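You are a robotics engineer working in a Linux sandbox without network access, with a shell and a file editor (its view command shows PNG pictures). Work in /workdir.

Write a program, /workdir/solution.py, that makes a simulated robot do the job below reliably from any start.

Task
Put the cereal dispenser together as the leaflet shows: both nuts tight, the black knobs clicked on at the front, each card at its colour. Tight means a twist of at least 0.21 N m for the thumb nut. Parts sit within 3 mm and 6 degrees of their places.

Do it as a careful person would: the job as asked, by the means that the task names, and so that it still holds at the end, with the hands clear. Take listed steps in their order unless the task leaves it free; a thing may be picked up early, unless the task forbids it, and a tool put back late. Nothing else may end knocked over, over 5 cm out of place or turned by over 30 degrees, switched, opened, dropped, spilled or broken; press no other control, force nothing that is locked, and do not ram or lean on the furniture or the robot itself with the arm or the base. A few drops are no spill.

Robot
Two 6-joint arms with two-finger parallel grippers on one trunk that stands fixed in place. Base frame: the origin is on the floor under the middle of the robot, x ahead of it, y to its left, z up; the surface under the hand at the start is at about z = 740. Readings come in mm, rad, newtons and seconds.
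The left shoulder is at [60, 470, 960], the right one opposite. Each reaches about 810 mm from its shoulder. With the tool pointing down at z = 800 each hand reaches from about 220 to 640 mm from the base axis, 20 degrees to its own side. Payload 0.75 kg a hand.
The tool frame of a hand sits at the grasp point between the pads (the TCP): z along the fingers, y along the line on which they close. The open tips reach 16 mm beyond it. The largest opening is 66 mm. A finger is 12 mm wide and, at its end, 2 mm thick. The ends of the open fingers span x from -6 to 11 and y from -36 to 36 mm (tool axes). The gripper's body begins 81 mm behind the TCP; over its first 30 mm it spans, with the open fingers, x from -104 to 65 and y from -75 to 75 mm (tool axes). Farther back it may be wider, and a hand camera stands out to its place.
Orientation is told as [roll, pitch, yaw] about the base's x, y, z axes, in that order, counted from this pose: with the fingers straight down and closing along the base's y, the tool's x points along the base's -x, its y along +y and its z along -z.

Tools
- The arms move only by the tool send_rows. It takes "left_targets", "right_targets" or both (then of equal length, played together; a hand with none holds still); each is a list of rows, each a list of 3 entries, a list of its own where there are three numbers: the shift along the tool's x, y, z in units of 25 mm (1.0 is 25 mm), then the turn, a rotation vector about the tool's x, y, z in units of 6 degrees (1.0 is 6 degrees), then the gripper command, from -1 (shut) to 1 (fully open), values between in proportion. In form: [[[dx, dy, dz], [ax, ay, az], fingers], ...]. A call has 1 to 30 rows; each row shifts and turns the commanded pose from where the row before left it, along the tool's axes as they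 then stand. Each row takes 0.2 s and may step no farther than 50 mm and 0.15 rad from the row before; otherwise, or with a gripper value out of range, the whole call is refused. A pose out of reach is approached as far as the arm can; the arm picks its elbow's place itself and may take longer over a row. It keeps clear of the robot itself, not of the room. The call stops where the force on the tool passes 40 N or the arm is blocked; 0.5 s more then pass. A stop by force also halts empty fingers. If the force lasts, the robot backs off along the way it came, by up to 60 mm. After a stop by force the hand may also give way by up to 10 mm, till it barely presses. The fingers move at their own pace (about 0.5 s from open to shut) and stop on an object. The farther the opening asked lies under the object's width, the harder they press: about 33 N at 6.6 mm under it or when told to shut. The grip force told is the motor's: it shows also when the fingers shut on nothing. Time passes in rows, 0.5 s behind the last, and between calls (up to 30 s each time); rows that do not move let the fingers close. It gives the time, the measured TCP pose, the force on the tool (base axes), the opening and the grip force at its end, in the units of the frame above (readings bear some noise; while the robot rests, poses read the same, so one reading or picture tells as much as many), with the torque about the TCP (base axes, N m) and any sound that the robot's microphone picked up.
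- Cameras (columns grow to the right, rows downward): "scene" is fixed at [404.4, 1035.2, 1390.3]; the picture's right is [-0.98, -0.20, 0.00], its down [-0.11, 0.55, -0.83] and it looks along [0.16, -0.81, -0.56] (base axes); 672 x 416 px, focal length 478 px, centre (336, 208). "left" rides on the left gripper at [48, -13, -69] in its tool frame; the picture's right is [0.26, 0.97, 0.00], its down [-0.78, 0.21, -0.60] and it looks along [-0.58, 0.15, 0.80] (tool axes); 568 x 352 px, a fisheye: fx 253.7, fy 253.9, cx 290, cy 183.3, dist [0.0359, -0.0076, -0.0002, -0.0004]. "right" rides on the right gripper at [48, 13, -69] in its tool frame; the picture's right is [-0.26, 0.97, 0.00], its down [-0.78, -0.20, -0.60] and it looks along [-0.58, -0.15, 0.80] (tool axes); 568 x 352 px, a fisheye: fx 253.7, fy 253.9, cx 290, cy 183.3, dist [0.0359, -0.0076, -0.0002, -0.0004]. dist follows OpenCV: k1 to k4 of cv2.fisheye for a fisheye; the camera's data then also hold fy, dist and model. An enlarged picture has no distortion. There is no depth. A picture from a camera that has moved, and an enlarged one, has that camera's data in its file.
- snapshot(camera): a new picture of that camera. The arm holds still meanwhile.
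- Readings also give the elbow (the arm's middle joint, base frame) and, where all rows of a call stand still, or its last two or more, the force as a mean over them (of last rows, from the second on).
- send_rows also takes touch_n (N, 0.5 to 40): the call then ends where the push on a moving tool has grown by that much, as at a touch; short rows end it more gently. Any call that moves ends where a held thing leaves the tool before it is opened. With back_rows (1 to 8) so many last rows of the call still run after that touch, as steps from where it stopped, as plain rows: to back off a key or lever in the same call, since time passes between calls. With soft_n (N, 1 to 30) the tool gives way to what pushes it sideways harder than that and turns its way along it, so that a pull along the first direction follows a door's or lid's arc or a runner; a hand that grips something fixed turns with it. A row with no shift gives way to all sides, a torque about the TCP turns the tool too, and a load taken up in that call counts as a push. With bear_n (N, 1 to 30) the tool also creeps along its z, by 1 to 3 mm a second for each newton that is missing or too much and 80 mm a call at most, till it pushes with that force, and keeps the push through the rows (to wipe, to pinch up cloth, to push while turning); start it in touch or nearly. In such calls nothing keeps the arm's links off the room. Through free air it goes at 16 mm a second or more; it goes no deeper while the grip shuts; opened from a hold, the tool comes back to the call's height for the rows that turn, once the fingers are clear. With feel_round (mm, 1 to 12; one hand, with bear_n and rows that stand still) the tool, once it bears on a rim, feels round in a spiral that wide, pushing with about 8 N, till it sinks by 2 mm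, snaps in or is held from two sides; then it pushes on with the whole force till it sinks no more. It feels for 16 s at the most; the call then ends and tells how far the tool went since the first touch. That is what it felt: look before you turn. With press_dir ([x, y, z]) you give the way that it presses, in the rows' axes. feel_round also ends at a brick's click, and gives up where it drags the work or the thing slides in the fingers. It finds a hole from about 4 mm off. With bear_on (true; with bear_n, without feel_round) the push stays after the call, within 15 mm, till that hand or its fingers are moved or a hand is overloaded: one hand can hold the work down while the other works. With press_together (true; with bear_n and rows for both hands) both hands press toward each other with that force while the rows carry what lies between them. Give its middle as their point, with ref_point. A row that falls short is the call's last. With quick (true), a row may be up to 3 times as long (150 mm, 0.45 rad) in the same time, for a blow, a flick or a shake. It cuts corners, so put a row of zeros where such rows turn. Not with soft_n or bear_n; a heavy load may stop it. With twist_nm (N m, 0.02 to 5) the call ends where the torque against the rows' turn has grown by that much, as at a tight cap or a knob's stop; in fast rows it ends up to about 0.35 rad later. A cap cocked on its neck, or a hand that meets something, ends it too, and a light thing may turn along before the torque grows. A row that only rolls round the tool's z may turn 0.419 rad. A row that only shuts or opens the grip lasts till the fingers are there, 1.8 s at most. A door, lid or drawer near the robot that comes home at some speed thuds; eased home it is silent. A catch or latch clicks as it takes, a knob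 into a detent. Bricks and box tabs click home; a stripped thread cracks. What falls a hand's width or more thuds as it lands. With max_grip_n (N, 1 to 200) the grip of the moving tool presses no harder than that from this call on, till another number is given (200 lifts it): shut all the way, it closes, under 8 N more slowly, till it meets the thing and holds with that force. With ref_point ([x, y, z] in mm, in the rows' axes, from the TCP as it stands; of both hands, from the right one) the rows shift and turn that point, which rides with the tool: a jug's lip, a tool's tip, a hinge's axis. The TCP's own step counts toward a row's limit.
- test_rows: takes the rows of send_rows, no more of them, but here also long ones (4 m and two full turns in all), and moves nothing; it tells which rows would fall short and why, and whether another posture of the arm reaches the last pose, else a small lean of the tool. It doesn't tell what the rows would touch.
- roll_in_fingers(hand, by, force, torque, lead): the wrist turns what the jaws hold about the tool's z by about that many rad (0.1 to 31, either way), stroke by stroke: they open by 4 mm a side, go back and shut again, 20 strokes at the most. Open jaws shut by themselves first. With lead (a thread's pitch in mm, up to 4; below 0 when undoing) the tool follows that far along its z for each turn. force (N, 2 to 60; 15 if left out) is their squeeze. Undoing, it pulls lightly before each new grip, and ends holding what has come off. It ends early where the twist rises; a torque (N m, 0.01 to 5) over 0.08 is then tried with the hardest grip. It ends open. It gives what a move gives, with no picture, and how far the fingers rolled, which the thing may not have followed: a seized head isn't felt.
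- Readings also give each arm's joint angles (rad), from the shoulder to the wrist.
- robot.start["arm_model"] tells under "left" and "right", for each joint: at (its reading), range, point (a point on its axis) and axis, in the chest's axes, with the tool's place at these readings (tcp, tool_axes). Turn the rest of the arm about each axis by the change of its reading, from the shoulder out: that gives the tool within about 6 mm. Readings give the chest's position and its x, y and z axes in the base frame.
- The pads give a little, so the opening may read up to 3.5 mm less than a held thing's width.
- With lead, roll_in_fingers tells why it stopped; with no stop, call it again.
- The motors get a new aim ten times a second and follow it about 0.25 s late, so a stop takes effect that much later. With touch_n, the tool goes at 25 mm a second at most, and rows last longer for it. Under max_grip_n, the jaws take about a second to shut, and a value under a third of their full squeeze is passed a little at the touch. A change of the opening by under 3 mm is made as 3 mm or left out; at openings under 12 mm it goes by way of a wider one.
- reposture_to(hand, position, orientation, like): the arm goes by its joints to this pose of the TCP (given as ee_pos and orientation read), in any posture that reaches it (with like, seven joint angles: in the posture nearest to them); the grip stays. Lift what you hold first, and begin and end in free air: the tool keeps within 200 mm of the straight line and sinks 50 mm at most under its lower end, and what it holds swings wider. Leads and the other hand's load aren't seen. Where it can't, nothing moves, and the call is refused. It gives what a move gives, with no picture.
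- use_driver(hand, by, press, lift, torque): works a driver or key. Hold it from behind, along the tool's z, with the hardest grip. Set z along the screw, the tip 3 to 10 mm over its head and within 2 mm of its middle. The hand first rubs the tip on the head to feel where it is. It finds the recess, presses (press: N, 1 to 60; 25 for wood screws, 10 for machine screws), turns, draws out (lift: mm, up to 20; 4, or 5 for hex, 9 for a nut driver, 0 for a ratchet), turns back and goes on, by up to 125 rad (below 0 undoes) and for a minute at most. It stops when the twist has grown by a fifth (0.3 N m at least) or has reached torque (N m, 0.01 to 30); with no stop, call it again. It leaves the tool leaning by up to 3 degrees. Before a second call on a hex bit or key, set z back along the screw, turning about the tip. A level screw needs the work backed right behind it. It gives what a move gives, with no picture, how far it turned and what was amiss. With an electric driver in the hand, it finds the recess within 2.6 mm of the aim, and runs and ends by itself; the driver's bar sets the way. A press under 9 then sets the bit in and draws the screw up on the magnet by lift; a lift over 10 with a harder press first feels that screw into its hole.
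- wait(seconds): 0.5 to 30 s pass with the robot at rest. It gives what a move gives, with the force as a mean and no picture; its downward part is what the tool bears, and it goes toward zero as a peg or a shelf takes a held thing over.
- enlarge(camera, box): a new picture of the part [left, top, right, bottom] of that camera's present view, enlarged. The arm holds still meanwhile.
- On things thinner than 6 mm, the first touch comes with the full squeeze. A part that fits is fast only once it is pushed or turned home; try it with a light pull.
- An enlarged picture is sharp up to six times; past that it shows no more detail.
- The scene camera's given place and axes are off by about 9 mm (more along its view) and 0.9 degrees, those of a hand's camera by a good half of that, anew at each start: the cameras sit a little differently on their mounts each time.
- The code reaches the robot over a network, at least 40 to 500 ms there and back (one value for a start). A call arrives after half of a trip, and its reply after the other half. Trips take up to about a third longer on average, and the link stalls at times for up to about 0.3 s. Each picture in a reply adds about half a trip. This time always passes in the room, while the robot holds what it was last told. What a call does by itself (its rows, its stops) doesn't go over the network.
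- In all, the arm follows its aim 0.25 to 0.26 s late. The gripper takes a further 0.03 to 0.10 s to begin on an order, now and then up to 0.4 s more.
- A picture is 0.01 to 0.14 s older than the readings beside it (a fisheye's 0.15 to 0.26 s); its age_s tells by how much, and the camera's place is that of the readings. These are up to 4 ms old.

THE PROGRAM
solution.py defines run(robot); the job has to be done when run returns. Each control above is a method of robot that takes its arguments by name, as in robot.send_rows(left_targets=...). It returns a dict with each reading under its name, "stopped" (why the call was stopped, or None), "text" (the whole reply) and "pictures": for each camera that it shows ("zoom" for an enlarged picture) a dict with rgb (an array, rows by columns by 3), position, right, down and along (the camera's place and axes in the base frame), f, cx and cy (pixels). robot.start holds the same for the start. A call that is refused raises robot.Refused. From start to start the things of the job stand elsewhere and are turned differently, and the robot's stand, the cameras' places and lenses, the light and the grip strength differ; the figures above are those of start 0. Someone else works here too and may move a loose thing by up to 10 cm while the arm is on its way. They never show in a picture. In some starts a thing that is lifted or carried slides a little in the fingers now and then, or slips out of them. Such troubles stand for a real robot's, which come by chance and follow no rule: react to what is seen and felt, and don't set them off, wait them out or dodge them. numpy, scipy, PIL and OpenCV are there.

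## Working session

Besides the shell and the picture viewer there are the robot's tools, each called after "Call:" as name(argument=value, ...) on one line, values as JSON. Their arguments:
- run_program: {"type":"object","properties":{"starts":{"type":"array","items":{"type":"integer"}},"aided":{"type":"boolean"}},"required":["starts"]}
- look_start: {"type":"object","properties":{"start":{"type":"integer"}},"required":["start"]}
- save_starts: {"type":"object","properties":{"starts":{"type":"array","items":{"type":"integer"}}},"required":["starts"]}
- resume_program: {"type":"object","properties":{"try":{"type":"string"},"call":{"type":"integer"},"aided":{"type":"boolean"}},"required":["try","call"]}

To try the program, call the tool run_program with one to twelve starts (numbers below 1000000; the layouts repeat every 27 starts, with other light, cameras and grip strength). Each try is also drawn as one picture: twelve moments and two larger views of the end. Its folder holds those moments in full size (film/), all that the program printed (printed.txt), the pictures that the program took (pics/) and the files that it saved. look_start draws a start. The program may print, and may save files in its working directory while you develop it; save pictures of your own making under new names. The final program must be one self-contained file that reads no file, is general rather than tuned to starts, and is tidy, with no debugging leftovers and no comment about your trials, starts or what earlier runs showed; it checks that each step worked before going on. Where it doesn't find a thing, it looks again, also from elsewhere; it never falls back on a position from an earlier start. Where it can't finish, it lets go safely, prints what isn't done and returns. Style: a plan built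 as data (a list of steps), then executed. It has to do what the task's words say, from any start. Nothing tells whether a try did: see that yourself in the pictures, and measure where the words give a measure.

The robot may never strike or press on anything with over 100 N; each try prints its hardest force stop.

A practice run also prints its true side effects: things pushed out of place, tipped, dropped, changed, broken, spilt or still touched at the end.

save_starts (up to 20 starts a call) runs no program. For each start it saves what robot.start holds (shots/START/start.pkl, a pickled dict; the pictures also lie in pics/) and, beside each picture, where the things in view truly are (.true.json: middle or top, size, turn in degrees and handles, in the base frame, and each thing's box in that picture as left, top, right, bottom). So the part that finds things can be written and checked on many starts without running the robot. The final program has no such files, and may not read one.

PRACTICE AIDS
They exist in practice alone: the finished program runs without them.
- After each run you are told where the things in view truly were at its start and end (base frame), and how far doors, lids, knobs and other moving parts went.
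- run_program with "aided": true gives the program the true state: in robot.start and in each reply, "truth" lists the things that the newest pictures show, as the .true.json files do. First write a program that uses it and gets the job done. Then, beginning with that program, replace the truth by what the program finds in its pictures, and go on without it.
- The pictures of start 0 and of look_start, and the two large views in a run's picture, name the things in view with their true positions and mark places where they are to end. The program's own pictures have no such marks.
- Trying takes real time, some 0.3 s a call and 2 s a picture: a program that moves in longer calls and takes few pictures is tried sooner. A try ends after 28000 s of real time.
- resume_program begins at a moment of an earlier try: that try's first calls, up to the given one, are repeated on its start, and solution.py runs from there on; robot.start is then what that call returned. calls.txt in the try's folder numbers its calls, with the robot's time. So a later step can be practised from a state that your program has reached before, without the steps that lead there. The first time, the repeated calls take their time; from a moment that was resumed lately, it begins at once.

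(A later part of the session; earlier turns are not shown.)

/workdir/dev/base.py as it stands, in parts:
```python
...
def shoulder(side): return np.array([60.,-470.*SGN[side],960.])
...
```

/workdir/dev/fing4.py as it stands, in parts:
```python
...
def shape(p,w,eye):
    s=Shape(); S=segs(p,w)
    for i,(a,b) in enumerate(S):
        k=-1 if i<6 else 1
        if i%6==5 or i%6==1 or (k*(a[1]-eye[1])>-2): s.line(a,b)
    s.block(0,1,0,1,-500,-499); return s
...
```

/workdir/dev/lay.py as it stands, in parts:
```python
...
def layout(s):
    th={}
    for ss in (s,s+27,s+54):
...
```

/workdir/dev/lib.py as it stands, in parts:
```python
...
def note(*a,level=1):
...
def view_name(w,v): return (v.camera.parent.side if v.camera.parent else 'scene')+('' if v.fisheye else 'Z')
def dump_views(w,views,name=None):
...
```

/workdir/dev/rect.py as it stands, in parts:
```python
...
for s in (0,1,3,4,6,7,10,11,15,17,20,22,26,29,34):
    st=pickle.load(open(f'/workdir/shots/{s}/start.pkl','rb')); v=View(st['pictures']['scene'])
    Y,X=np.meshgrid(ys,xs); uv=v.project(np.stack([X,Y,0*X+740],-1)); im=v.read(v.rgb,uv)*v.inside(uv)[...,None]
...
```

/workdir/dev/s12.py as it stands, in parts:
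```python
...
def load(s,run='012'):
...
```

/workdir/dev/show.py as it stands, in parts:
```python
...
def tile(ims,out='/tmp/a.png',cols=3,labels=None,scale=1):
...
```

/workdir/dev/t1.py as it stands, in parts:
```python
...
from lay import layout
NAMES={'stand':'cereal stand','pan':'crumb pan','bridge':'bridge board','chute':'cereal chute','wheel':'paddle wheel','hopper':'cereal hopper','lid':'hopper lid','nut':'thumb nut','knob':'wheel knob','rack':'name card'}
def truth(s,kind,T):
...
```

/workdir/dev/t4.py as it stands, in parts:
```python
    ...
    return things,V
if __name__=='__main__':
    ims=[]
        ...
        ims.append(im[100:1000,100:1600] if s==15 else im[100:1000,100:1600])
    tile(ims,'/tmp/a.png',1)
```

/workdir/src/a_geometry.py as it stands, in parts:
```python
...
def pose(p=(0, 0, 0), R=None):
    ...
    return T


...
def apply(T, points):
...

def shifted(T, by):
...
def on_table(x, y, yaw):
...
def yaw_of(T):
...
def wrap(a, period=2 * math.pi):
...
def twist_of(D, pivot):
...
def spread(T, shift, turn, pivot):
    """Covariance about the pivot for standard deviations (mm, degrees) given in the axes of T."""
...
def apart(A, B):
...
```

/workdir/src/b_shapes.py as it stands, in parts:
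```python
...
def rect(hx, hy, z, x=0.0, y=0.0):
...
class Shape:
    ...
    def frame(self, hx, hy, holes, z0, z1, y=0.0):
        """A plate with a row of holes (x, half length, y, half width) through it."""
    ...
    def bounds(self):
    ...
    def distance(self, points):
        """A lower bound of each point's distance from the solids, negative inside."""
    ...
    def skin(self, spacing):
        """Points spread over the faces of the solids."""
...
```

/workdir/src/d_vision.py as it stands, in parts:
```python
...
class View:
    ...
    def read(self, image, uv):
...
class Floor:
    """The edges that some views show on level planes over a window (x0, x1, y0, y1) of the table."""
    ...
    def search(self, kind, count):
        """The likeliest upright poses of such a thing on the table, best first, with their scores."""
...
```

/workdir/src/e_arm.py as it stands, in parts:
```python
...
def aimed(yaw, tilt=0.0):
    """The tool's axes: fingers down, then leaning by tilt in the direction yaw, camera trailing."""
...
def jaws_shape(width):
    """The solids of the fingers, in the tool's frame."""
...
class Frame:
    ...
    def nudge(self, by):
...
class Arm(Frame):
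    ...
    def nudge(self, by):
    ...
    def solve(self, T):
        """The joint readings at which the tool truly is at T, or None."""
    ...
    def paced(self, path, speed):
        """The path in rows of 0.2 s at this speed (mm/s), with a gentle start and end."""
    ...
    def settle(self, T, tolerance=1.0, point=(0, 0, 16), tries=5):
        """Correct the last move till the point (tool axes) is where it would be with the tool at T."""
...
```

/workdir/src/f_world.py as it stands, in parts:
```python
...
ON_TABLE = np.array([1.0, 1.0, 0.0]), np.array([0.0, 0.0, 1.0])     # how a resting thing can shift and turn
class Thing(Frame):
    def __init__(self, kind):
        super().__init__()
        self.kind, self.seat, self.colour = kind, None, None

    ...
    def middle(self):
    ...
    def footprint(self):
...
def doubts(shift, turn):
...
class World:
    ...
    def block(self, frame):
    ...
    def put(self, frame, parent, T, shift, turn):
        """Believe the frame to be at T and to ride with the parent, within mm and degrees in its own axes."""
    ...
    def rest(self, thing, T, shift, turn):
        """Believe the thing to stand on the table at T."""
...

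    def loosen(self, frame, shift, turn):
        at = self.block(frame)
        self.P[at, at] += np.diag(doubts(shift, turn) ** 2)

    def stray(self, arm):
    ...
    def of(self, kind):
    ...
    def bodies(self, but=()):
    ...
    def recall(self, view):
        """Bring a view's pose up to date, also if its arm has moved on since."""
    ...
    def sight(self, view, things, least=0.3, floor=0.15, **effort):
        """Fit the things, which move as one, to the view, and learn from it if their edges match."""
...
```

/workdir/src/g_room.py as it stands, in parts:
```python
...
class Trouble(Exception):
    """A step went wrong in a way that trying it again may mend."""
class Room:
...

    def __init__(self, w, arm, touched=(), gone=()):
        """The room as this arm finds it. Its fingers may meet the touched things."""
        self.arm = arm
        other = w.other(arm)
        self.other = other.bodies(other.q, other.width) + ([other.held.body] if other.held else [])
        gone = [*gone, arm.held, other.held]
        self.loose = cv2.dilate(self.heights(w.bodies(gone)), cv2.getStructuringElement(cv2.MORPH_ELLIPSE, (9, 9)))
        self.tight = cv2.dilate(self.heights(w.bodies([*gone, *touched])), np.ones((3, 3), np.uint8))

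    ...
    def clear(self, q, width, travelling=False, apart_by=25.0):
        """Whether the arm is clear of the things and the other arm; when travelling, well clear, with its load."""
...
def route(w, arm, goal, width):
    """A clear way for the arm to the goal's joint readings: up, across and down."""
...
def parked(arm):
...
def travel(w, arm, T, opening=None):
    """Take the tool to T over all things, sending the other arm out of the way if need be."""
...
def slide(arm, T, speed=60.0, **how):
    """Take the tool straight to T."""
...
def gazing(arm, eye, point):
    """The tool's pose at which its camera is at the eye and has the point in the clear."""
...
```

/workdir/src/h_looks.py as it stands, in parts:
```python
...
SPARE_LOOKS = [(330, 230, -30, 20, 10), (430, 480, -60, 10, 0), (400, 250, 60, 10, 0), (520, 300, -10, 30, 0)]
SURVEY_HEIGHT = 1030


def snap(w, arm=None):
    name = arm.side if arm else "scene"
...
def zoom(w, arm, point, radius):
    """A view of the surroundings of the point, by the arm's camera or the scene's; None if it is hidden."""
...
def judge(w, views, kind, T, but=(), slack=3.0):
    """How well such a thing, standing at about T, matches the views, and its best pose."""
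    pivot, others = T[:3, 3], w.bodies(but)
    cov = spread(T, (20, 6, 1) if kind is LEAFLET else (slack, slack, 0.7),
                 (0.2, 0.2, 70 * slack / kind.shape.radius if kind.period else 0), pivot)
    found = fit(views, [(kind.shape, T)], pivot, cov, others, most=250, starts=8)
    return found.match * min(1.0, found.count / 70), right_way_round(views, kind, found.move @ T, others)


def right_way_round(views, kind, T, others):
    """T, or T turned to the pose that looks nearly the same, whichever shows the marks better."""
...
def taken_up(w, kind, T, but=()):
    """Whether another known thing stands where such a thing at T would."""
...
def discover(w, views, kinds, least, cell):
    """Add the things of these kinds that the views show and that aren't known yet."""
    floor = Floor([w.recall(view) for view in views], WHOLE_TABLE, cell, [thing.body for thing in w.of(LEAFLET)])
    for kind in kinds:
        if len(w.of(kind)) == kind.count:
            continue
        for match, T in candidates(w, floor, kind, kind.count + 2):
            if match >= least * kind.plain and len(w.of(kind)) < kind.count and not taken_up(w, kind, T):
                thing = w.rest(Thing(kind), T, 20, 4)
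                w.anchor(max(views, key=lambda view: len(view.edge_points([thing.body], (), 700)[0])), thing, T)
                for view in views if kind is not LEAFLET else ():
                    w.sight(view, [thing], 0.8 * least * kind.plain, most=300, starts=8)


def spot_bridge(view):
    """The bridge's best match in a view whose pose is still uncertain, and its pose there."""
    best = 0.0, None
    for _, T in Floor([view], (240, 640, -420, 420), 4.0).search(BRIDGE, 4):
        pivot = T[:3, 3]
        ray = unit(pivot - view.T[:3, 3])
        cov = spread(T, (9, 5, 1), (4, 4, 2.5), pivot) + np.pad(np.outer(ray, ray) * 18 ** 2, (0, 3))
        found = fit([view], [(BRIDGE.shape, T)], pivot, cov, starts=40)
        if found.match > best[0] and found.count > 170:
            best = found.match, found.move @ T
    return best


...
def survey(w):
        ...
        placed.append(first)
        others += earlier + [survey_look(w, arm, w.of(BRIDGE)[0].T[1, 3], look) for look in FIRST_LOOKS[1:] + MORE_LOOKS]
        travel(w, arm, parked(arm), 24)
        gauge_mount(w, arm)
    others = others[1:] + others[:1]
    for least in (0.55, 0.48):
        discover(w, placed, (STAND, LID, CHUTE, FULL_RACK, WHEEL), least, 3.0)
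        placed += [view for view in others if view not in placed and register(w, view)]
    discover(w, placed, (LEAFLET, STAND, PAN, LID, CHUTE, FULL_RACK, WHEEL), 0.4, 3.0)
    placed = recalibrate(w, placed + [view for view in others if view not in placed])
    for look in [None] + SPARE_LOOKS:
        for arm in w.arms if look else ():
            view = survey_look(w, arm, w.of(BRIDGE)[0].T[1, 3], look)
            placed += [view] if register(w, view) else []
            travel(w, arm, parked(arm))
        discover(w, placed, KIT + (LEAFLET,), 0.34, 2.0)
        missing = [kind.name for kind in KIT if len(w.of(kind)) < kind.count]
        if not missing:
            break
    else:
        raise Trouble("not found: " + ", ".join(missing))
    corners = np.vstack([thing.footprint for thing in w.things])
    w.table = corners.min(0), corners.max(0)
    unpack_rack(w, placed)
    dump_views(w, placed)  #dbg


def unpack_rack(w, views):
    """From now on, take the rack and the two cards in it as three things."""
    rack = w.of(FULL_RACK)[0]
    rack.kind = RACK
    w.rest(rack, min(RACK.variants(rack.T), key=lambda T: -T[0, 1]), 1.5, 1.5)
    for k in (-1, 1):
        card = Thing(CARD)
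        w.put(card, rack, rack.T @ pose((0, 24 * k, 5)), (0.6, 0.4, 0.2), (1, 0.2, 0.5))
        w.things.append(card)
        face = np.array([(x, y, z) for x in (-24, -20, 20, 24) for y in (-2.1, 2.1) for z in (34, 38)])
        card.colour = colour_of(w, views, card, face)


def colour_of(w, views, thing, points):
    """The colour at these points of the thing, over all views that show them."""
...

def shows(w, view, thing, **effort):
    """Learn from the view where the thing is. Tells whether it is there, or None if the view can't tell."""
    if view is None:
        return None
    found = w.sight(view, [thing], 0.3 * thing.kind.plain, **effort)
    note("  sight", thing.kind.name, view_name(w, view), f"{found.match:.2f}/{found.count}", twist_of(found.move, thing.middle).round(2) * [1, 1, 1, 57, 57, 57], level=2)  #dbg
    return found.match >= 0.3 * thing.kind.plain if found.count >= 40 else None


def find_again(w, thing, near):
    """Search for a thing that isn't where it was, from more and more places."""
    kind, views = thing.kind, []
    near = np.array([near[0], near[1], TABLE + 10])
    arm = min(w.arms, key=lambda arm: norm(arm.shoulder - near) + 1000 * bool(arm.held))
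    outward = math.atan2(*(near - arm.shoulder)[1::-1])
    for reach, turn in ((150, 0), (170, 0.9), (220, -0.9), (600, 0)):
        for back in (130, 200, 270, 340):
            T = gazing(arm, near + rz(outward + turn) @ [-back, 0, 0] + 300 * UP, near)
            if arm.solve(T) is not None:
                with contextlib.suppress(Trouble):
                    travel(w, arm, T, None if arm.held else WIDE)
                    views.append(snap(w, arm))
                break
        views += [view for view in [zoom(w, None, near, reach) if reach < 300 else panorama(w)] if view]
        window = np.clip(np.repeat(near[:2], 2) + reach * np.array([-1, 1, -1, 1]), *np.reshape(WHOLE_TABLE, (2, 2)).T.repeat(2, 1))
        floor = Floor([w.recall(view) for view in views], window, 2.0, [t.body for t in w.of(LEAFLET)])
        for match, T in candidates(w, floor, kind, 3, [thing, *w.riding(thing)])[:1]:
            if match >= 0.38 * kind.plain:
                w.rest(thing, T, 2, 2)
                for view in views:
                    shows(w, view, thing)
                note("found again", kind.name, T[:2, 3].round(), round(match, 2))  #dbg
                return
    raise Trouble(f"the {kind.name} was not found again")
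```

```bash
cd /workdir; python - <<'E'
p='src/h_looks.py'; s=open(p).read()
s=s.replace("""    cov = spread(T, (20, 6, 1) if kind is LEAFLET else (slack, slack, 0.7),
                 (0.2, 0.2, 70 * slack / kind.shape.radius if kind.period else 0), pivot)
""","""    cov = spread(T, (slack, slack, 0.7), (0.2, 0.2, 70 * slack / kind.shape.radius if kind.period else 0), pivot)
""")
s=s.replace("for view in views if kind is not LEAFLET else ():","for view in views:")
s=s.replace("""def spot_bridge(view):""",'''def discover_leaflet(w, views):
    """Add the leaflet, which stands behind the parts and faces the robot, if the views show it."""
    best = 0.0, None
    for _, T in Floor([w.recall(view) for view in views], (560, 840, -640, 640), 4.0).search(LEAFLET, 12):
        if not taken_up(w, LEAFLET, T):
            cov = spread(T, (35, 6, 1), (0.2, 0.2, 1.5), T[:3, 3])
            found = fit(views, [(LEAFLET.shape, T)], T[:3, 3], cov, w.bodies(), most=200, starts=16)
            best = max(best, (found.match, found.move @ T), key=lambda c: c[0])
    note("leaflet", round(best[0], 2), None if best[1] is None else best[1][:2, 3])  #dbg
    if best[0] >= 0.33:
        w.rest(Thing(LEAFLET), best[1], 3, 1)


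def spot_bridge(view):''')
s=s.replace("discover(w, placed, (LEAFLET, STAND, PAN,","discover(w, placed, (STAND, PAN,")
s=s.replace("""        discover(w, placed, KIT + (LEAFLET,), 0.34, 2.0)
        missing = [kind.name for kind in KIT if len(w.of(kind)) < kind.count]
""","""        if not w.of(LEAFLET):
            discover_leaflet(w, placed)
        discover(w, placed, KIT, 0.34, 2.0)
        missing = [kind.name for kind in (*KIT, LEAFLET) if len(w.of(kind)) < kind.count]
""")
s=s.replace("""        face = np.array([(x, y, z) for x in (-24, -20, 20, 24) for y in (-2.1, 2.1) for z in (34, 38)])
        card.colour = colour_of(w, views, card, face)
""","").replace("def unpack_rack(w, views):","def unpack_rack(w):").replace("unpack_rack(w, placed)","unpack_rack(w)")
i=s.index("def shows(")
s=s[:i]+'''def observe(w, things, point, radius, cameras, **effort):
    """Learn where the things are from these arms' cameras (None: the scene's). Gives how well each matched."""
    views = [view for view in (zoom(w, arm, point, radius) for arm in cameras) if view]
    matches = []
    for thing in things:
        fits = [w.sight(view, [thing], 0.33 * thing.kind.plain, **effort) for view in views]
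        note("see", thing.kind.name, *[f"{view_name(w, v)} {f.match:.2f}/{f.count} {(twist_of(f.move, thing.middle) * [1, 1, 1, 57, 57, 57]).round(1)}" for v, f in zip(views, fits)], level=2)  #dbg
        matches.append(max([f.match * min(1, f.count / 60) for f in fits], default=0) / thing.kind.plain)
    dump_views(w, views, things[0].kind.name)  #dbg
    return matches, views


def watch(w, arm, point):
    """Take a free hand to where its camera has a good view of the point. Tells whether there is such a place."""
    room = Room(w, arm)
    for back, aside, up in WATCHING:
        T = gazing(arm, point + (-back, -aside * arm.sign, up), point)
        q = arm.solve(T)
        if q is not None and room.clear(q, WIDE, True, 45) and route(w, arm, q, WIDE):
            travel(w, arm, T, WIDE)
            return True
    return False


'''+s[s.index("def find_again("):]
s=s.replace("""                    shows(w, view, thing)
""","""                    w.sight(view, [thing], 0.33 * kind.plain)
""")
s=s.replace("SURVEY_HEIGHT = 1030\n","""SURVEY_HEIGHT = 1030
# Where a hand watches the other's work from: back toward the robot, toward its own side, and up.
WATCHING = [(170, 230, 150), (170, 300, 170), (150, 300, 230), (120, 380, 200), (180, 380, 120), (60, 400, 260)]
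""")
open(p,'w').write(s)

p='src/f_world.py'; s=open(p).read()
s=s.replace("""    def loosen(self, frame, shift, turn):
        at = self.block(frame)
        self.P[at, at] += np.diag(doubts(shift, turn) ** 2)
""","""    def loosen(self, frame, shift, turn, about=None):
        \"\"\"Allow that the frame has moved by about so many mm and degrees, in its own axes or in these.\"\"\"
        at = self.block(frame)
        self.P[at, at] += spread(np.eye(4) if about is None else inv(frame.T) @ about, shift, turn, np.zeros(3))
""")
s=s.replace("self.kind, self.seat, self.colour = kind, None, None","self.kind, self.seat, self.grip = kind, None, None")
open(p,'w').write(s)

p='src/g_room.py'; s=open(p).read()
s=s.replace("""    def __init__(self, w, arm, touched=(), gone=()):
        \"\"\"The room as this arm finds it. Its fingers may meet the touched things.\"\"\"
        self.arm = arm
        other = w.other(arm)
        self.other = other.bodies(other.q, other.width) + ([other.held.body] if other.held else [])
""","""    def __init__(self, w, arm, touched=(), gone=(), alone=False):
        \"\"\"The room as this arm finds it, or would without the other. Its fingers may meet the touched things.\"\"\"
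        self.arm = arm
        other = w.other(arm)
        self.other = [] if alone else other.bodies(other.q, other.width) + ([other.held.body] if other.held else [])
""")
open(p,'w').write(s)
E
cat > src/i_grips.py <<'E'
# ------------------------------------------------------------------------------------------------
# Grips and seats, and the choice of a hand and a grip that serve both to take a part and to put it.
# ------------------------------------------------------------------------------------------------

PAD = np.array([2.0, 0.0, 10.0])        # where the pads press, in the tool's frame
QUARTERS = np.arange(4) * math.pi / 2
ALL_ROUND = np.arange(24) * math.pi / 12
TILTS = (0, 10, 20, 30, 40, 50, 60, 70, -15, -30)


@dataclass(eq=False)
class Grip:
    pose: np.ndarray        # the tool in the frame of the thing, once it is held
    before: np.ndarray      # the same before the fingers close; they turn a light thing to suit them
    width: float
    opening: float
    lift: float             # how far the hand has to rise to be well over the thing
    tilt: float
    cost: float


def pinches(kind, point, yaws, width, opening, tilts=TILTS, skews=(0,), cost=0.0, pad=PAD):
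    """Grips at a point of the thing, leaning in these directions, that the fingers can come down to."""
    for yaw, tilt, skew_by in itertools.product(yaws, tilts, skews):
        held, before = (pose(point - R @ pad, R) for R in (aimed(yaw + s * DEG, tilt * DEG) for s in (0, skew_by)))
        fingers = apply(before, jaws_shape(opening).skin(7))
        fingers = fingers[fingers[:, 2] < kind.shape.bounds[1][2]]
        if all(kind.shape.distance(fingers + up * UP).min() > 1 for up in (0, 10, 25)):
            lift = kind.shape.bounds[1][2] - fingers[:, 2].min() + 25
            yield Grip(held, before, width, opening, lift, tilt,
                       cost + (tilt / 35) ** 2 + 0.4 * (tilt < 0) + abs(skew_by) / 6)


def wall_pinches(kind, half, z, offsets, cost):
    for yaw, side, offset in itertools.product(QUARTERS, (-1, 1), offsets):
        yield from pinches(kind, rz(yaw) @ [offset, side * half, z], [yaw], 3, 24, skews=(0, -12, 12, -24, 24),
                           cost=cost + abs(offset) / 20)


@functools.lru_cache(None)
def grips(kind):
    lengthwise, crosswise, centred = QUARTERS[::2], QUARTERS[1::2], PAD * [0, 1, 1]
    ways = {
        STAND: [pinches(kind, (k * POST, AXIS, 70), ALL_ROUND, 18, 44, TILTS[:8]) for k in (-1, 1)],
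        PAN: [pinches(kind, (0, 0, 14.5), lengthwise, 55, WIDE)],
        BRIDGE: [pinches(kind, (0, 0, 9), lengthwise, 59, WIDE)],
        CARD: [pinches(kind, (0, 0, 32), lengthwise, 4, 20)],
        NUT: [pinches(kind, (0, 0, 10.5), ALL_ROUND, 28.4, 44, (0, 20, 40), pad=centred)],
        CHUTE: [pinches(kind, (0, 0, 62), crosswise, 58, WIDE), pinches(kind, (0, 0, 42), lengthwise, 58, WIDE, cost=0.5),
                wall_pinches(kind, 27.5, 76, (0, 13), 1.5)],
        WHEEL: [pinches(kind, (0, PADDLES, 37.5), crosswise, 24.6, 34)],
        KNOB: [pinches(kind, (0, 0, 14), ALL_ROUND, 32.4, 48, (0, 15, 30, 45), pad=centred)],
        HOPPER: [wall_pinches(kind, 46.5, 88, (0, -18), 0.0)],
        LID: [pinches(kind, (0, 0, 25), ALL_ROUND, 23.6, 40, pad=centred)],
    }
    found = [grip for way in ways[kind] for grip in way]
    return [grip for grip in found if not (kind is CHUTE and grip.width < 5 and abs(apply(grip.pose, PAD)[0]) < 10)]


@dataclass(eq=False)
class Seat:
    base: Thing | None      # what the part sits on; None for the table
    local: np.ndarray       # where, in the frame of the base
    depth: float = 0.0      # how far out of its seat the part is when it first meets the base
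    play: float = 1.0

    @property
    def T(self):
        return self.local if self.base is None else self.base.T @ self.local

    def turned(self, turn):
        return Seat(self.base, self.local @ pose(R=rz(turn)), self.depth, self.play)

    def variants(self, kind):
        period = kind.period or math.pi / 6
        return [self.turned(k * period) for k in range(round(2 * math.pi / period))]

    def out(self, by):
        """The part's pose when it is that far out of its seat."""
        return self.T @ pose((0, 0, by))


def strain(arm, poses):
    """How awkward it is for the arm to take these poses one after the other; None if it can't."""
    path = []
    for T in poses:
        path.append(arm.solve(T))
        if path[-1] is None or np.abs(path[-1] - path[max(0, len(path) - 2)]).max() > 0.9:
            return None
    path = np.abs(path)
    excess = np.maximum(0, [0.95 - path[:, 2].min(), 0.6 - path[:, 4].min(), path[:, [3, 5]].max() - 2.4])
    return float((excess ** 2).sum() / 0.12)


def taking(arm, T, grip, lift=0.0):
    """The strain of taking a thing that stands at T."""
    lift = max(lift, grip.lift)
    return strain(arm, [shifted(T @ grip.before, up * UP) for up in (-5, lift / 2, lift + 8)])


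def putting(arm, seat, grip):
    """The strain of putting a thing into its seat, and of drawing the hand away."""
    lift = max(seat.depth + 22, grip.lift)
    return strain(arm, [seat.out(by) @ grip.pose for by in (-6, lift / 2, lift + 8)])


def holds(w, thing):
    """The ways of taking the thing where it is, as (cost, arm, grip), cheapest first."""
    if thing.parent in w.arms:
        return [(0.0, thing.parent, thing.grip)]
    found, T = [], thing.T
    for arm in w.arms:
        room = Room(w, arm, touched=[thing, thing.seat and thing.seat.base], alone=True)
        for grip in grips(thing.kind):
            cost = taking(arm, T, grip)
            if cost is not None and room.clear(arm.solve(T @ grip.before), grip.opening):
                found.append((cost + grip.cost + 0.3 * abs(arm.solve(T @ grip.before)[5]), arm, grip))
    return sorted(found, key=lambda way: way[0])


def direct_way(w, thing, ways, seat, rooms):
    """The cheapest of these holds that also serves the seat, as (cost, arm, grip, seat), or None."""
    found, variants = [], seat.variants(thing.kind)
    for cost, arm, grip in ways:
        if thing.kind is NUT and grip.tilt:
            continue
        if len(found) > 3 and cost > min(way[0] for way in found):
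            break
        for variant in variants:
            more = putting(arm, variant, grip)
            if more is not None:
                found.append((cost + more + 0.3 * abs(arm.solve(variant.T @ grip.pose)[5]), arm, grip, variant))
    return next((way for way in sorted(found, key=lambda way: way[0])
                 if rooms[way[1]].clear(way[1].solve(way[3].T @ way[2].pose), way[2].opening)), None)


def free_places(w, thing, keep_out):
    """Poses on the table, clear of the other things and of these polygons, with how roomy they are."""
    cell, low = 4.0, w.table[0]
    free = np.zeros(np.rint((w.table[1] - low) / cell).astype(int), np.uint8)
    free[1:-1, 1:-1] = 1
    inside = cv2.distanceTransform(free, cv2.DIST_L2, 3) * cell
    free[:] = 1
    for polygon in [t.footprint for t in w.things if t is not thing and t.parent not in w.arms] + list(keep_out):
        cv2.fillConvexPoly(free, np.ascontiguousarray(np.rint((polygon - low) / cell).astype(np.int32)[:, ::-1]), 0)
    clearance = cv2.distanceTransform(free, cv2.DIST_L2, 3) * cell
    corners = thing.kind.footprint(np.eye(4))
    rim = np.vstack([np.linspace(a, b, 12) for a, b in zip(corners, np.roll(corners, 1, 0))])
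    points = np.vstack([rim, rim / 2])
    centres = np.mgrid[low[0]:w.table[1][0]:20, low[1]:w.table[1][1]:20].reshape(2, -1).T
    places = []
    for yaw in np.arange(0, 2 * math.pi, math.pi / 8):
        cells = np.rint((centres[:, None] + points @ rz(yaw)[:2, :2].T - low) / cell).astype(int)
        cells = np.clip(cells, 0, np.array(free.shape) - 1)
        room = clearance[cells[..., 0], cells[..., 1]].min(1)
        good = (room >= 14) & (inside[cells[..., 0], cells[..., 1]].min(1) > 0)
        places += [(float(r), on_table(*centre, yaw)) for centre, r in zip(centres[good], room[good])]
    return places


def way_aside(w, thing, ways, keep_out=(), seat=None):
    """A hold and a free place on the table from which the thing is easy to take, as (cost, arm, grip, seat)."""
    rooms = {arm: Room(w, arm, gone=[thing], alone=True) for arm in w.arms}
    seat_rooms = seat and {arm: Room(w, arm, [seat.base], [thing], True) for arm in w.arms}
    easy = seat and [(way[0], arm, grip) for arm in w.arms for grip in grips(thing.kind)
                     if grip.cost < 2 and (way := direct_way(w, thing, [(grip.cost, arm, grip)], seat, seat_rooms))]
    rng, here, found = np.random.default_rng(0), thing.T[:2, 3], []

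    def remoteness(place):
        room, T = place
        reach = min(norm(T[:2, 3] - arm.shoulder[:2]) for arm in w.arms)
        return norm(T[:2, 3] - here) / 300 + max(0, 50 - room) / 15 + max(0, abs(reach - 420) - 110) / 40 + rng.random()

    for cost, _, T in sorted((remoteness(place), k, place[1]) for k, place in enumerate(free_places(w, thing, keep_out)))[:700]:
        again = 0.0
        if seat:
            again = min((c + more for c, arm, grip in easy if (more := taking(arm, T, grip)) is not None
                         and rooms[arm].clear(arm.solve(T @ grip.before), grip.opening)), default=None)
        if again is None:
            continue
        spot = Seat(None, T)
        for first, arm, grip in ways[:24]:
            more = putting(arm, spot, grip)
            if more is not None and rooms[arm].clear(arm.solve(T @ grip.pose), grip.opening):
                found.append((cost + first + more + again + 0.3 * abs(arm.solve(T @ grip.pose)[5]), arm, grip, spot))
                break
        if len(found) >= 20:
            break
    return min(found, key=lambda way: way[0], default=None)
E
cat > src/j_moves.py <<'E'
# ------------------------------------------------------------------------------------------------
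# Taking and putting.
# ------------------------------------------------------------------------------------------------

SEEN = 0.42         # the match from which a thing counts as seen where it is believed to be
SETTLED = 1.6       # how far out of its seat a part may be


class Moved(Trouble):
    """A thing was not where it was believed to be, and has been found again."""


def pad_pose(arm):
    return arm.T @ pose(PAD)


def approach(w, arm, thing, grip):
    """Come over the thing, make sure of where it is, come down round it and close the fingers."""
    travel(w, arm, shifted(thing.T @ grip.before, grip.lift * UP), grip.opening)
    anchor = thing.parent if thing.kind is CARD and thing.parent else thing
    if anchor.parent is None:
        w.loosen(anchor, 1.5 * ON_TABLE[0], 80 / anchor.kind.shape.radius * ON_TABLE[1])
    matches, views = observe(w, list(dict.fromkeys([anchor, thing])), thing.middle, thing.kind.shape.radius + 10, [arm, None])
    if matches[0] < SEEN:
        find_again(w, anchor, anchor.middle)
        raise Moved(f"the {anchor.kind.name} has been moved")
    if thing.kind.shape.marks and thing.parent is None:
        T = right_way_round([w.recall(view) for view in views], thing.kind, thing.T, w.bodies([thing]))
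        if apart(T, thing.T)[1] > 1:
            w.rest(thing, T, 1, 1)
            raise Moved(f"the {thing.kind.name} stands the other way round")
    T = thing.T @ grip.before
    slide(arm, shifted(T, (grip.lift - 19) * UP), 80)
    arm.settle(shifted(T, (grip.lift - 19) * UP), 1.2, tries=2)
    slide(arm, shifted(T, 1.5 * UP), 50, learn=False)
    if arm.T[2, 3] - T[2, 3] > 6.5:
        raise Trouble(f"the fingers didn't get down round the {thing.kind.name}")
    miss = arm.settle(T, 0.8, PAD, tries=2)
    width = arm.grip(0)
    note("gripped", thing.kind.name, arm.side, "tilt", grip.tilt, "miss", round(miss, 1), "width", width, "of", grip.width, arm.squeeze)  #dbg
    if not holding(arm, grip):
        raise Trouble(f"the fingers missed the {thing.kind.name}")


def holding(arm, grip):
    return max(0.8, grip.width - 5.5) < arm.width < grip.width + 3.5


def take(w, arm, thing, grip):
    """Take the thing and lift it out of where it is."""
    if arm.held is thing:
        return
    approach(w, arm, thing, grip)
    depth = thing.seat.depth if thing.seat else 11 * (thing.kind is CARD)
    w.put(thing, arm, arm.T @ inv(grip.pose), 0.2, 0.2)
    w.loosen(thing, (1.2, 0.4, 1.2), (1.5, 2, 1.5 + apart(grip.pose, grip.before)[1] / DEG / 4), pad_pose(arm))
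    arm.held, thing.grip, thing.seat = thing, grip, None
    slide(arm, shifted(arm.T, (depth + 25) * UP), 50, learn=False)
    check_hold(w, arm, [arm, None])


def check_hold(w, arm, cameras, also=(), point=None, radius=None):
    """Make sure that the thing is in the fingers, and see how it sits there."""
    thing = arm.held
    if not holding(arm, thing.grip):
        raise Trouble(f"the {thing.kind.name} has slipped out")
    w.loosen(thing, (1.0, 0.1, 1.0), (0.7, 2, 0.7), pad_pose(arm))
    point, radius = (thing.middle, thing.kind.shape.radius + 5) if point is None else (point, radius)
    matches, _ = observe(w, [*also, thing], point, radius, cameras)
    note("in hand", thing.kind.name, (twist_of(thing.local @ thing.grip.pose, PAD) * [1, 1, 1, 57, 57, 57]).round(1), np.round(matches, 2))  #dbg
    return matches


def let_go(w, arm, seat):
    """Open the fingers, believe the thing to be in the seat, and draw the hand away."""
    thing = arm.held
    arm.grip(thing.grip.opening)
    arm.held = None
    if seat.base is None:
        w.rest(thing, thing.T, 1.5, 2)
    else:
        w.put(thing, seat.base, seat.T, (0.7 * seat.play, 0.7 * seat.play, 0.3), (0.4, 0.4, 40 * seat.play / thing.kind.shape.radius))
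        thing.seat = seat
    slide(arm, shifted(arm.T, thing.grip.lift * seat.T[:3, 2]), 70, learn=False)


def set_down(w, arm, spot):
    """Stand the thing in the hand on the table."""
    thing = arm.held
    travel(w, arm, spot.out(22) @ inv(thing.local))
    check_hold(w, arm, [arm])
    slide(arm, spot.out(6) @ inv(thing.local), 60)
    slide(arm, spot.out(-1.5) @ inv(thing.local), 25, learn=False)
    let_go(w, arm, spot)
    observe(w, [thing], thing.middle, thing.kind.shape.radius + 10, [arm, None])


def offset(thing, seat):
    """How the thing stands to its seat: a twist in the seat's axes."""
    return twist_of(inv(seat.T) @ thing.T, np.zeros(3))


def line_up(w, arm, seat, cameras, out, aside=(0, 0)):
    """Hold the thing that far out of its seat, as exactly in line with it as the cameras can tell."""
    thing, stand = arm.held, w.of(STAND)[0]
    for look in range(3):
        w.loosen(stand, 0.5 * ON_TABLE[0], 0.2 * ON_TABLE[1])
        point = apply(seat.out(seat.depth), thing.kind.shape.middle * [1, 1, 0.3])
        matches = check_hold(w, arm, cameras, list(dict.fromkeys([stand, seat.base])), point, thing.kind.shape.radius + 25)
        if matches[0] < 0.3:
            find_again(w, stand, stand.middle)
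            raise Moved("the stand has been moved")
        T = seat.out(out) @ pose((*aside, 0)) @ inv(thing.local)
        length, turn = apart(arm.T, T)
        note("line up", thing.kind.name, (offset(thing, seat) * [1, 1, 1, 57, 57, 57]).round(2))  #dbg
        if length > 4:
            slide(arm, T, 40)
        miss = arm.settle(T, 0.35, thing.local[:3, 3])
        note("settled", round(miss, 2), (offset(thing, seat) * [1, 1, 1, 57, 57, 57]).round(2))  #dbg
        if length < 3 and turn < 1.5 * DEG:
            break


def sink(arm, seat, to, aside=(0, 0)):
    """Lower the thing in short steps till it is that far out of its seat, or is held up. Tells which."""
    thing = arm.held
    while True:
        aim = max(to, offset(thing, seat)[2] - 6.5)
        slide(arm, seat.out(aim) @ pose((*aside, 0)) @ inv(thing.local), 20, learn=False)
        out = offset(thing, seat)[2]
        note("sink", round(aim, 1), (offset(thing, seat) * [1, 1, 1, 57, 57, 57]).round(2), arm.force)  #dbg
        if aim <= to or out > aim + 3.2:
            return out < max(to, 0) + SETTLED


def insert(w, arm, seat):
    """Put the thing in the hand into its seat, with the other hand watching."""
    thing = arm.held
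    travel(w, arm, seat.out(seat.depth + 18) @ inv(thing.local))
    cameras = [arm, None] + [w.other(arm)] * watch(w, w.other(arm), seat.out(seat.depth)[:3, 3])
    for attempt in range(8):
        aside = 0.3 * attempt ** 0.8 * np.array([math.cos(2.4 * attempt), math.sin(2.4 * attempt)])
        line_up(w, arm, seat, cameras, seat.depth + 2.5, aside)
        if sink(arm, seat, -2.5, aside):
            check_hold(w, arm, cameras)
            miss = offset(thing, seat)
            note("seated", thing.kind.name, attempt, (miss * [1, 1, 1, 57, 57, 57]).round(2))  #dbg
            if miss[2] < SETTLED and norm(miss[3:5]) < 3 * DEG:
                return let_go(w, arm, seat)
        slide(arm, shifted(arm.T, (seat.depth + 3 - offset(thing, seat)[2]) * UP), 25, learn=False)
    raise Trouble(f"the {thing.kind.name} didn't go into its place")


def fetch(w, thing, seat):
    """Get the thing into a hand in a grip that serves the seat, by way of the table if need be."""
    for _ in range(3):
        ways = holds(w, thing)
        if not ways:
            raise Trouble(f"the {thing.kind.name} is out of reach")
        direct = direct_way(w, thing, ways, seat, {arm: Room(w, arm, [seat.base], [thing], True) for arm in w.arms})
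        aside = None if direct and (direct[0] < 5 or thing.kind is CARD) else way_aside(w, thing, ways, seat=seat)
        note("ways", thing.kind.name, len(ways), *[way and (round(way[0], 1), way[1].side, way[2].tilt, way[3].T[:2, 3].round()) for way in (direct, aside)])  #dbg
        if direct and (aside is None or direct[0] < aside[0] + 0.5):
            _, arm, grip, seat = direct
            take(w, arm, thing, grip)
            return arm, seat
        if aside is None:
            break
        take(w, aside[1], thing, aside[2])
        set_down(w, aside[1], aside[3])
    raise Trouble(f"no grip on the {thing.kind.name} serves its place")
E
cat > src/k_stand.py <<'E'
# ------------------------------------------------------------------------------------------------
# Bringing the stand within reach of both hands. It is too heavy to lift, so it is drawn by its posts.
# ------------------------------------------------------------------------------------------------

HOME = np.array([430.0, 0.0, -math.pi / 2])      # x, y and yaw
HOME_PLAY = np.array([14.0, 18.0, 4 * DEG])
TRAIL = 230.0       # how far behind the drawn post the stand pivots


def post_of(states, k):
    """Where a post is, for stands at (x, y, yaw), as complex numbers."""
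    return states[..., 0] + 1j * states[..., 1] + np.exp(1j * states[..., 2]) * (k * POST + 1j * AXIS)


def trailing(states, k, goals, steps):
    """The stand's (x, y, yaw) while a post is drawn straight to each goal, and the angle to the pull at first."""
    start = post_of(states, k)[..., None]
    way, share = goals[..., None] - start, np.linspace(0, 1, steps)
    first = wrap(states[..., 2:] + (k < 0) * math.pi - np.angle(way))
    yaw = states[..., 2:] + 2 * np.arctan(np.tan(first / 2) * np.exp(-np.abs(way) * share / TRAIL)) - first
    centre = start + way * share - np.exp(1j * yaw) * (k * POST + 1j * AXIS)
    return np.stack([centre.real, centre.imag, yaw], -1), np.abs(first[..., 0])


def from_home(states):
    return np.abs(np.concatenate([states[..., :2] - HOME[:2], wrap(states[..., 2:] - HOME[2])], -1)) / HOME_PLAY


class Obstacles:
    """Which things, as bits, a stand at some (x, y, yaw) would come near. Bit 0 is for the table's edge."""
    CELL, TURNS = 5.0, 60

    def __init__(self, w, stand, things):
        self.low = w.table[0]
        size = np.rint((w.table[1] - self.low) / self.CELL).astype(int)
        self.bits = np.ones((self.TURNS, *size), np.int32)
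        margins = [np.clip(gap(stand.footprint, thing.footprint) - 8, -4, 18) for thing in things]
        for turn, bits in enumerate(self.bits):
            R = rz(turn * math.pi / self.TURNS)
            rim = np.maximum(1, (apply(pose(R=R), rect(110, 45, 0)).max(0)[:2] / self.CELL).astype(int))
            bits[rim[0]:-rim[0], rim[1]:-rim[1]] = 0
            for k, (thing, margin) in enumerate(zip(things, margins)):
                corners = thing.footprint[:, None] + (rect(143 + margin, 65 + margin, 0) @ R.T)[:, :2]
                cells = np.rint((corners.reshape(-1, 2) - self.low) / self.CELL).astype(np.int32)[:, ::-1]
                bits |= cv2.fillConvexPoly(np.zeros_like(bits), cv2.convexHull(np.ascontiguousarray(cells)), 2 << k)

    def __call__(self, states):
        cells = np.clip(np.rint((states[..., :2] - self.low) / self.CELL).astype(int), 0, np.array(self.bits.shape[1:]) - 1)
        return self.bits[np.rint(states[..., 2] / math.pi * self.TURNS).astype(int) % self.TURNS, cells[..., 0], cells[..., 1]]


def plan_drags(w, stand, fixed):
    """Drags that bring the stand home with little to clear away: (post, states on the way, things in the way)."""
    things = [thing for thing in w.things if thing is not stand and thing.parent is None]
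    obstacles = Obstacles(w, stand, things)
    barred = 1 + sum(2 << k for k, thing in enumerate(things) if thing in fixed)
    shoulders = np.array([complex(*arm.shoulder[:2]) for arm in w.arms])
    steps = (np.array([50, 100, 170])[:, None] * np.exp(2j * math.pi * np.arange(16) / 16)).ravel()
    beside_home = (np.array([-8, 0, 25])[:, None] + 1j * np.array([0, -12, 12, -28, 28, -50, 50, -80, 80, -120, 120])).ravel()
    states, costs, plans = np.array([[*stand.T[:2, 3], yaw_of(stand.T)]]), np.zeros(1), [[]]
    met, best = obstacles(HOME[None]) & ~barred, (math.inf, None)
    for _ in range(9):
        options = []
        for k in (-1, 1):
            posts = post_of(states, k)[:, None]
            goals = np.hstack([posts + steps, posts * 0 + post_of(HOME, k) + beside_home])
            paths, angles = trailing(states[:, None], k, goals, 14)
            far = np.maximum(np.abs(goals[..., None] - shoulders), np.abs(posts[..., None] - shoulders)).min(-1)
            bits = np.bitwise_or.reduce(obstacles(paths[:, :, 1:]), axis=2)
            turns, lengths = np.abs(paths[:, :, -1, 2] - paths[:, :, 0, 2]), np.abs(goals - posts)
            good = (far < 705) & (bits & barred == 0) & (turns < 1.1) & (lengths > 8) & ((angles < 2.0) | (lengths < 40))
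            cost = costs[:, None] + 1 + lengths / 400 + np.maximum(0, far - 640) / 100 + np.maximum(0, angles - 1.7)
            options.append((np.nonzero(good)[0], np.full(good.sum(), k), paths[good], bits[good], cost[good]))
        source, post, paths, bits, cost = (np.concatenate(column) for column in zip(*options))
        ends, met_now = paths[:, -1], met[source] | bits
        total = cost + 2.0 * np.bitwise_count(met_now)
        miss = from_home(ends).max(1)
        left = sum(np.abs(post_of(ends, k) - post_of(HOME, k)) for k in (-1, 1)) / 150 + np.abs(wrap(ends[:, 2] - HOME[2]))
        order = np.argsort(total + np.where(miss < 0.75, 0.3 * miss, 1 + left))
        order = order[np.sort(np.unique(np.rint(ends[order] / [14, 14, 0.1]), axis=0, return_index=True)[1])][:300]
        plans = [plans[source[i]] + [(post[i], paths[i], bits[i])] for i in order]
        states, costs, met = ends[order], cost[order], met_now[order]
        arrived = [(total[i] + 0.3 * miss[i], plan) for i, plan in zip(order, plans) if miss[i] < 0.75]
        best = min([best] + arrived, key=lambda option: option[0])
        if not len(order) or total[order].min() + 1 > best[0]:
            break
    if best[1] is None:
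        raise Trouble("no way was found to bring the stand within reach")
    return [(k, path, [thing for i, thing in enumerate(things) if bits & (2 << i)]) for k, path, bits in best[1]]


def drag(w, stand, k, states):
    """Draw the stand by a post through these (x, y, yaw), or as far as a hand can."""
    poses, options = [on_table(*state) for state in states], []
    rooms = {arm: Room(w, arm, gone=[stand], alone=True) for arm in w.arms}
    for cost, arm, grip in holds(w, stand):
        if apply(grip.pose, PAD)[0] * k > 0:
            path = [arm.solve(shifted(T @ grip.pose, 3 * UP)) for T in poses]
            count = next((i for i, q in enumerate(path) if q is None or np.abs(q - path[max(0, i - 1)]).max() > 0.5
                          or (i % 2 and not rooms[arm].clear(q, grip.opening))), len(path))
            last = taking(arm, poses[count - 1], grip) if count > 2 else None
            if last is not None:
                options.append((cost + last + len(path) - count, arm, grip, path[:count]))
    if not options:
        raise Trouble("no hand reaches the stand's post")
    _, arm, grip, path = min(options, key=lambda option: option[0])
    other = w.other(arm)
    room = Room(w, arm, gone=[stand])
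    if not all(room.clear(q, grip.opening, apart_by=60) for q in path[::3] + path[-1:]):
        travel(w, other, parked(other))
    approach(w, arm, stand, grip)
    note("drag", k, arm.side, len(path), states[0] * [1, 1, 57], states[len(path) - 1] * [1, 1, 57])  #dbg
    stopped = arm.follow(path, 70, learn=False)
    if not stopped:
        arm.follow([arm.solve(shifted(arm.T, -2 * UP))], 30, learn=False)
    T = arm.T @ inv(grip.pose)
    arm.grip(grip.opening)
    w.rest(stand, T, 2, 0.5)
    w.loosen(stand, 0, 4 * ON_TABLE[1], stand.T @ pose((k * POST, AXIS, 0)))
    slide(arm, shifted(arm.T, grip.lift * UP), 80, learn=False)
    if observe(w, [stand], stand.middle, 190, [None, arm], starts=64)[0][0] < SEEN:
        find_again(w, stand, stand.middle)
    note("dragged to", stand.T[:2, 3], round(yaw_of(stand.T) / DEG, 1), "hand said", T[:2, 3], round(yaw_of(T) / DEG, 1))  #dbg


def bring_stand(w):
    stand = w.of(STAND)[0]
    fixed = w.of(LEAFLET) + w.of(RACK)
    for _ in range(30):
        if from_home(np.array([*stand.T[:2, 3], yaw_of(stand.T)])).max() < 1:
            return
        drags = plan_drags(w, stand, fixed)
        note("drags", *[(int(k), (path[-1] * [1, 1, 57]).round(), [t.kind.name for t in things]) for k, path, things in drags])  #dbg
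        k, states, in_the_way = drags[0]
        if not in_the_way:
            drag(w, stand, k, states)
            continue
        swept = [apply(on_table(*state), rect(158, 80, 0))[:, :2] for _, path, _ in drags for state in path[1:]]
        for thing in sorted(in_the_way, key=lambda thing: (thing.parent not in w.arms, -thing.kind.shape.radius)):
            way = way_aside(w, thing, holds(w, thing), swept)
            note("aside", thing.kind.name, way and (round(way[0], 1), way[1].side, way[2].tilt, way[3].T[:2, 3].round()))  #dbg
            if way:
                take(w, way[1], thing, way[2])
                set_down(w, way[1], way[3])
                break
        else:
            fixed = fixed + in_the_way
    raise Trouble("the stand didn't get to its place")
E
cat > src/l_steps.py <<'E'
# ------------------------------------------------------------------------------------------------
# The steps, and the plan.
# ------------------------------------------------------------------------------------------------

LEFT, RIGHT, MIDDLE = -1, 1, 0


def seated(w, kind, side):
    """The part of this kind that is in its place on this side of the stand."""
    stand = w.of(STAND)[0]
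    return stand if kind is STAND else next(
        (thing for thing in w.of(kind) if thing.seat and (kind.count == 1 or apply(inv(stand.T), thing.middle)[0] * side > 0)), None)


def seat_for(w, kind, side):
    """Where a part belongs. It is told in the axes of the stand, from the part that it sits on."""
    on, where, depth, play = {
        PAN: (STAND, (0, AXIS, 6), 6, 1.0),
        CARD: (STAND, (side * STATION, -50, 6), 12, 0.5),
        BRIDGE: (STAND, (0, AXIS, POST_TOP), STUD_TOP - POST_TOP, 0.6),
        NUT: (STAND, (side * POST, AXIS, BRIDGE_TOP), STUD_TOP - BRIDGE_TOP, 0.1),
        CHUTE: (BRIDGE, (side * STATION, 0, CHUTE_FOOT - POST_TOP), 24, 0.5),
        WHEEL: (CHUTE, (0, -PADDLES, 35), 49, 1.5),
        KNOB: (WHEEL, (0, -40.5 + 12, 20), 12, 0.2),
        HOPPER: (CHUTE, (0, 0, 74), 10, 0.5),
        LID: (HOPPER, (0, 0, 98 - 7.7), 7.7, 1.5),
    }[kind]
    base = seated(w, on, side)
    turn = round(yaw_of(inv(base.T) @ w.of(STAND)[0].T) / (math.pi / 2)) * math.pi / 2
    return Seat(base, pose(R=rz(turn)) @ pose(where, rx(math.pi / 2 * (kind is KNOB))), depth, play)


def next_part(w, kind, side):
    """The part in a hand, or else the loose one that lies farthest to that side."""
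    loose = [thing for thing in w.of(kind) if thing.seat is None]
    return min(loose, key=lambda thing: (thing.parent not in w.arms, side * thing.middle[1]))


def fit_part(w, kind, side):
    thing = next_part(w, kind, side)
    insert(w, *fetch(w, thing, seat_for(w, kind, side)))
E
cat > dev/fake.py <<'E'
from lib import *
import lib,lay,random
NAMES={'cereal stand':STAND,'crumb pan':PAN,'bridge board':BRIDGE,'cereal chute':CHUTE,'paddle wheel':WHEEL,'cereal hopper':HOPPER,'hopper lid':LID,'thumb nut':NUT,'wheel knob':KNOB}
class R: pass
STAT={}
def follow(self,path,speed=220.,opening=None,learn=True,**k):
    STAT['t']=STAT.get('t',0)+.2*len(self.paced(path,speed))+.7; self.q=np.array(path[-1]); self.aim=self.q
    if opening is not None and not self.held: self.width=self.opening=opening
def grip(self,o,**k):
    self.opening=o; self.width=o or 20; return self.width
lib.Arm.follow=follow; lib.Arm.grip=grip
lib.holding=lambda a,g:True
lib.observe=lambda w,things,*a,**k:([1]*len(things),[])
lib.right_way_round=lambda v,k,T,o:T
lib.sink=lambda arm,seat,to,aside=0:(slide(arm,seat.out(0)@inv(arm.held.local)),True)[1]
def world(s,seed=0):
    rng=np.random.default_rng(seed+s); r=R(); r.start=pickle.load(open(f'/workdir/shots/{s}/start.pkl','rb')); w=World(r)
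    for a in w.arms:
        a.nudge(rng.normal(size=24)*ARM_DOUBT*.6); a.q=a.solve(parked(a))
    cards=[]
    for t in lay.layout(s):
        c=t['centre']; T=on_table(c[0],c[1],t['yaw']*DEG)
        if t['name']=='name card':
            if all(norm(T[:2,3]-P[:2,3])>20 for P in cards): cards.append(T)
            continue
        k=NAMES[t['name']]
        if all(norm(T[:2,3]-x.T[:2,3])>15 for x in w.of(k)): w.rest(Thing(k),T,1,1)
    T=cards[0].copy(); T[:3,3]=(cards[0][:3,3]+cards[-1][:3,3])/2; w.rest(Thing(FULL_RACK),T,1,1)
    for k in KIT:
        while len(w.of(k))<k.count:
            T=on_table(rng.uniform(380,560),rng.uniform(-380,-150),rng.uniform(0,6))
            if all(gap(k.footprint(T),x.footprint)>15 for x in w.things): w.rest(Thing(k),T,1,1)
    x=w.of(PAN)[0].T[0,3]+370; y=w.of(BRIDGE)[0].T[1,3]+380
    while True:
        T=on_table(x,y,-math.pi/2)
        if all(gap(LEAFLET.footprint(T),t.footprint)>10 for t in w.things): break
        x+=5;y+=5
    w.rest(Thing(LEAFLET),T,1,1)
    c=np.vstack([t.footprint for t in w.things]); w.table=c.min(0),c.max(0); unpack_rack(w)
    return w
def draw(w,label=''):
    im=np.full((280,480,3),255,np.uint8); P=lambda p:np.array([240-p[:,1]*.36,280-(p[:,0]-180)*.36]).T.astype(np.int32)
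    for t in w.things: cv2.polylines(im,[P(t.footprint)],True,{STAND:(0,0,0),WHEEL:(255,0,0),CHUTE:(0,160,0),HOPPER:(0,128,255)}.get(t.kind,(160,100,0)),1)
    (x0,y0),(x1,y1)=w.table; cv2.polylines(im,[P(np.array([(x0,y0),(x1,y0),(x1,y1),(x0,y1)]))],True,(200,200,200))
    cv2.putText(im,label,(5,20),0,.5,(0,0,0)); return im
if __name__=='__main__':
    lines=[]; verbose=len(sys.argv)==2
    def nt(*a,level=1):
        if a[0] in('ways','aside','drags','drag'): lines.append(a); verbose and print('  ',*a)
    lib.note=nt; ims=[]
    for s in (map(int,sys.argv[1:]) if sys.argv[1:] else range(27)):
        w=world(s); lines.clear(); t0=time.time(); STAT.clear(); res='ok'
        try:
            bring_stand(w); ims.append(draw(w,str(s)))
            for kind,side in [(PAN,0),(CARD,-1),(CARD,1),(BRIDGE,0)]+[(k,sd) for k in (NUT,CHUTE,WHEEL,KNOB,HOPPER,LID) for sd in(-1,1)]:
                fit_part(w,kind,side)
        except Trouble as e:
            res=str(e)
            if verbose: raise
        ways=[a for a in lines if a[0]=='ways']
        print(s,res,'| drags',sum(a[0]=='drag' for a in lines),'aside',[a[1]+('' if a[2] else '!') for a in lines if a[0]=='aside'],'| staged',[a[1] for a in ways if a[4] and (not a[3] or a[3][0]>=a[4][0]+.5)],'max',max([a[3][0] for a in ways if a[3]],default=0),round(time.time()-t0),'s cpu',round(STAT.get('t',0)),'s',flush=True)
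    if ims: tile(ims,'/tmp/a.png',4)
E
cd dev; time python fake.py 16
```

```text
   drags (1, array([ 455.,    1., -101.]), ['bridge', 'wheel']) (-1, array([432.,  -0., -89.]), ['bridge', 'wheel'])
   aside bridge (np.float64(2.1), 'left', 0, array([391., 599.]))
   drags (1, array([ 455.,    1., -101.]), ['wheel']) (-1, array([432.,  -0., -89.]), ['wheel'])
   aside wheel (np.float64(1.9), 'right', 0, array([ 371., -221.]))
   drags (1, array([ 455.,    1., -101.]), []) (-1, array([432.,  -0., -89.]), [])
   drag 1 right 14 [485.    80.   -89.54] [ 455.29    1.48 -100.96]
   drags (-1, array([432.,  -0., -89.]), [])
   drag -1 left 14 [ 455.29    1.48 -100.96] [432.08  -0.32 -88.59]
   ways pan 22 (np.float64(0.7), 'right', 20, array([452.,   0.])) None
   ways card 16 (np.float64(1.2), 'right', 20, array([381.,  57.])) None
   ways card 16 (np.float64(0.5), 'right', 0, array([383., -59.])) None
   ways bridge 8 (np.float64(1.8), 'left', -30, array([452.,   0.])) None
   ways nut 44 (np.float64(0.4), 'left', 0, array([450., 125.])) None
   ways nut 52 (np.float64(0.0), 'right', 0, array([ 454., -125.])) None
   ways chute 37 (np.float64(2.1), 'left', 40, array([451.,  58.])) None
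   ways chute 1 (np.float64(7.6), 'right', 50, array([453., -58.])) (np.float64(9.6), 'right', 50, array([271.,  59.]))
   ways wheel 11 (np.float64(1.7), 'left', 20, array([442.,  58.])) None
   ways wheel 10 (np.float64(1.3), 'right', 20, array([444., -58.])) None
   ways knob 70 (np.float64(0.2), 'left', 0, array([413.,  57.])) None
   ways knob 49 (np.float64(0.0), 'right', 0, array([415., -59.])) None
   ways hopper 462 (np.float64(0.7), 'left', 20, array([451.,  58.])) None
   ways hopper 131 (np.float64(0.6), 'right', 20, array([453., -58.])) None
   ways lid 179 (np.float64(1.4), 'left', 20, array([451.,  58.])) None
   ways lid 151 (np.float64(1.1), 'right', 20, array([453., -58.])) None
16 ok | drags 2 aside ['bridge', 'wheel'] | staged [] max 7.6 4 s cpu 402 s
real	0m4.221s
user	0m4.132s
sys	0m0.056s
```

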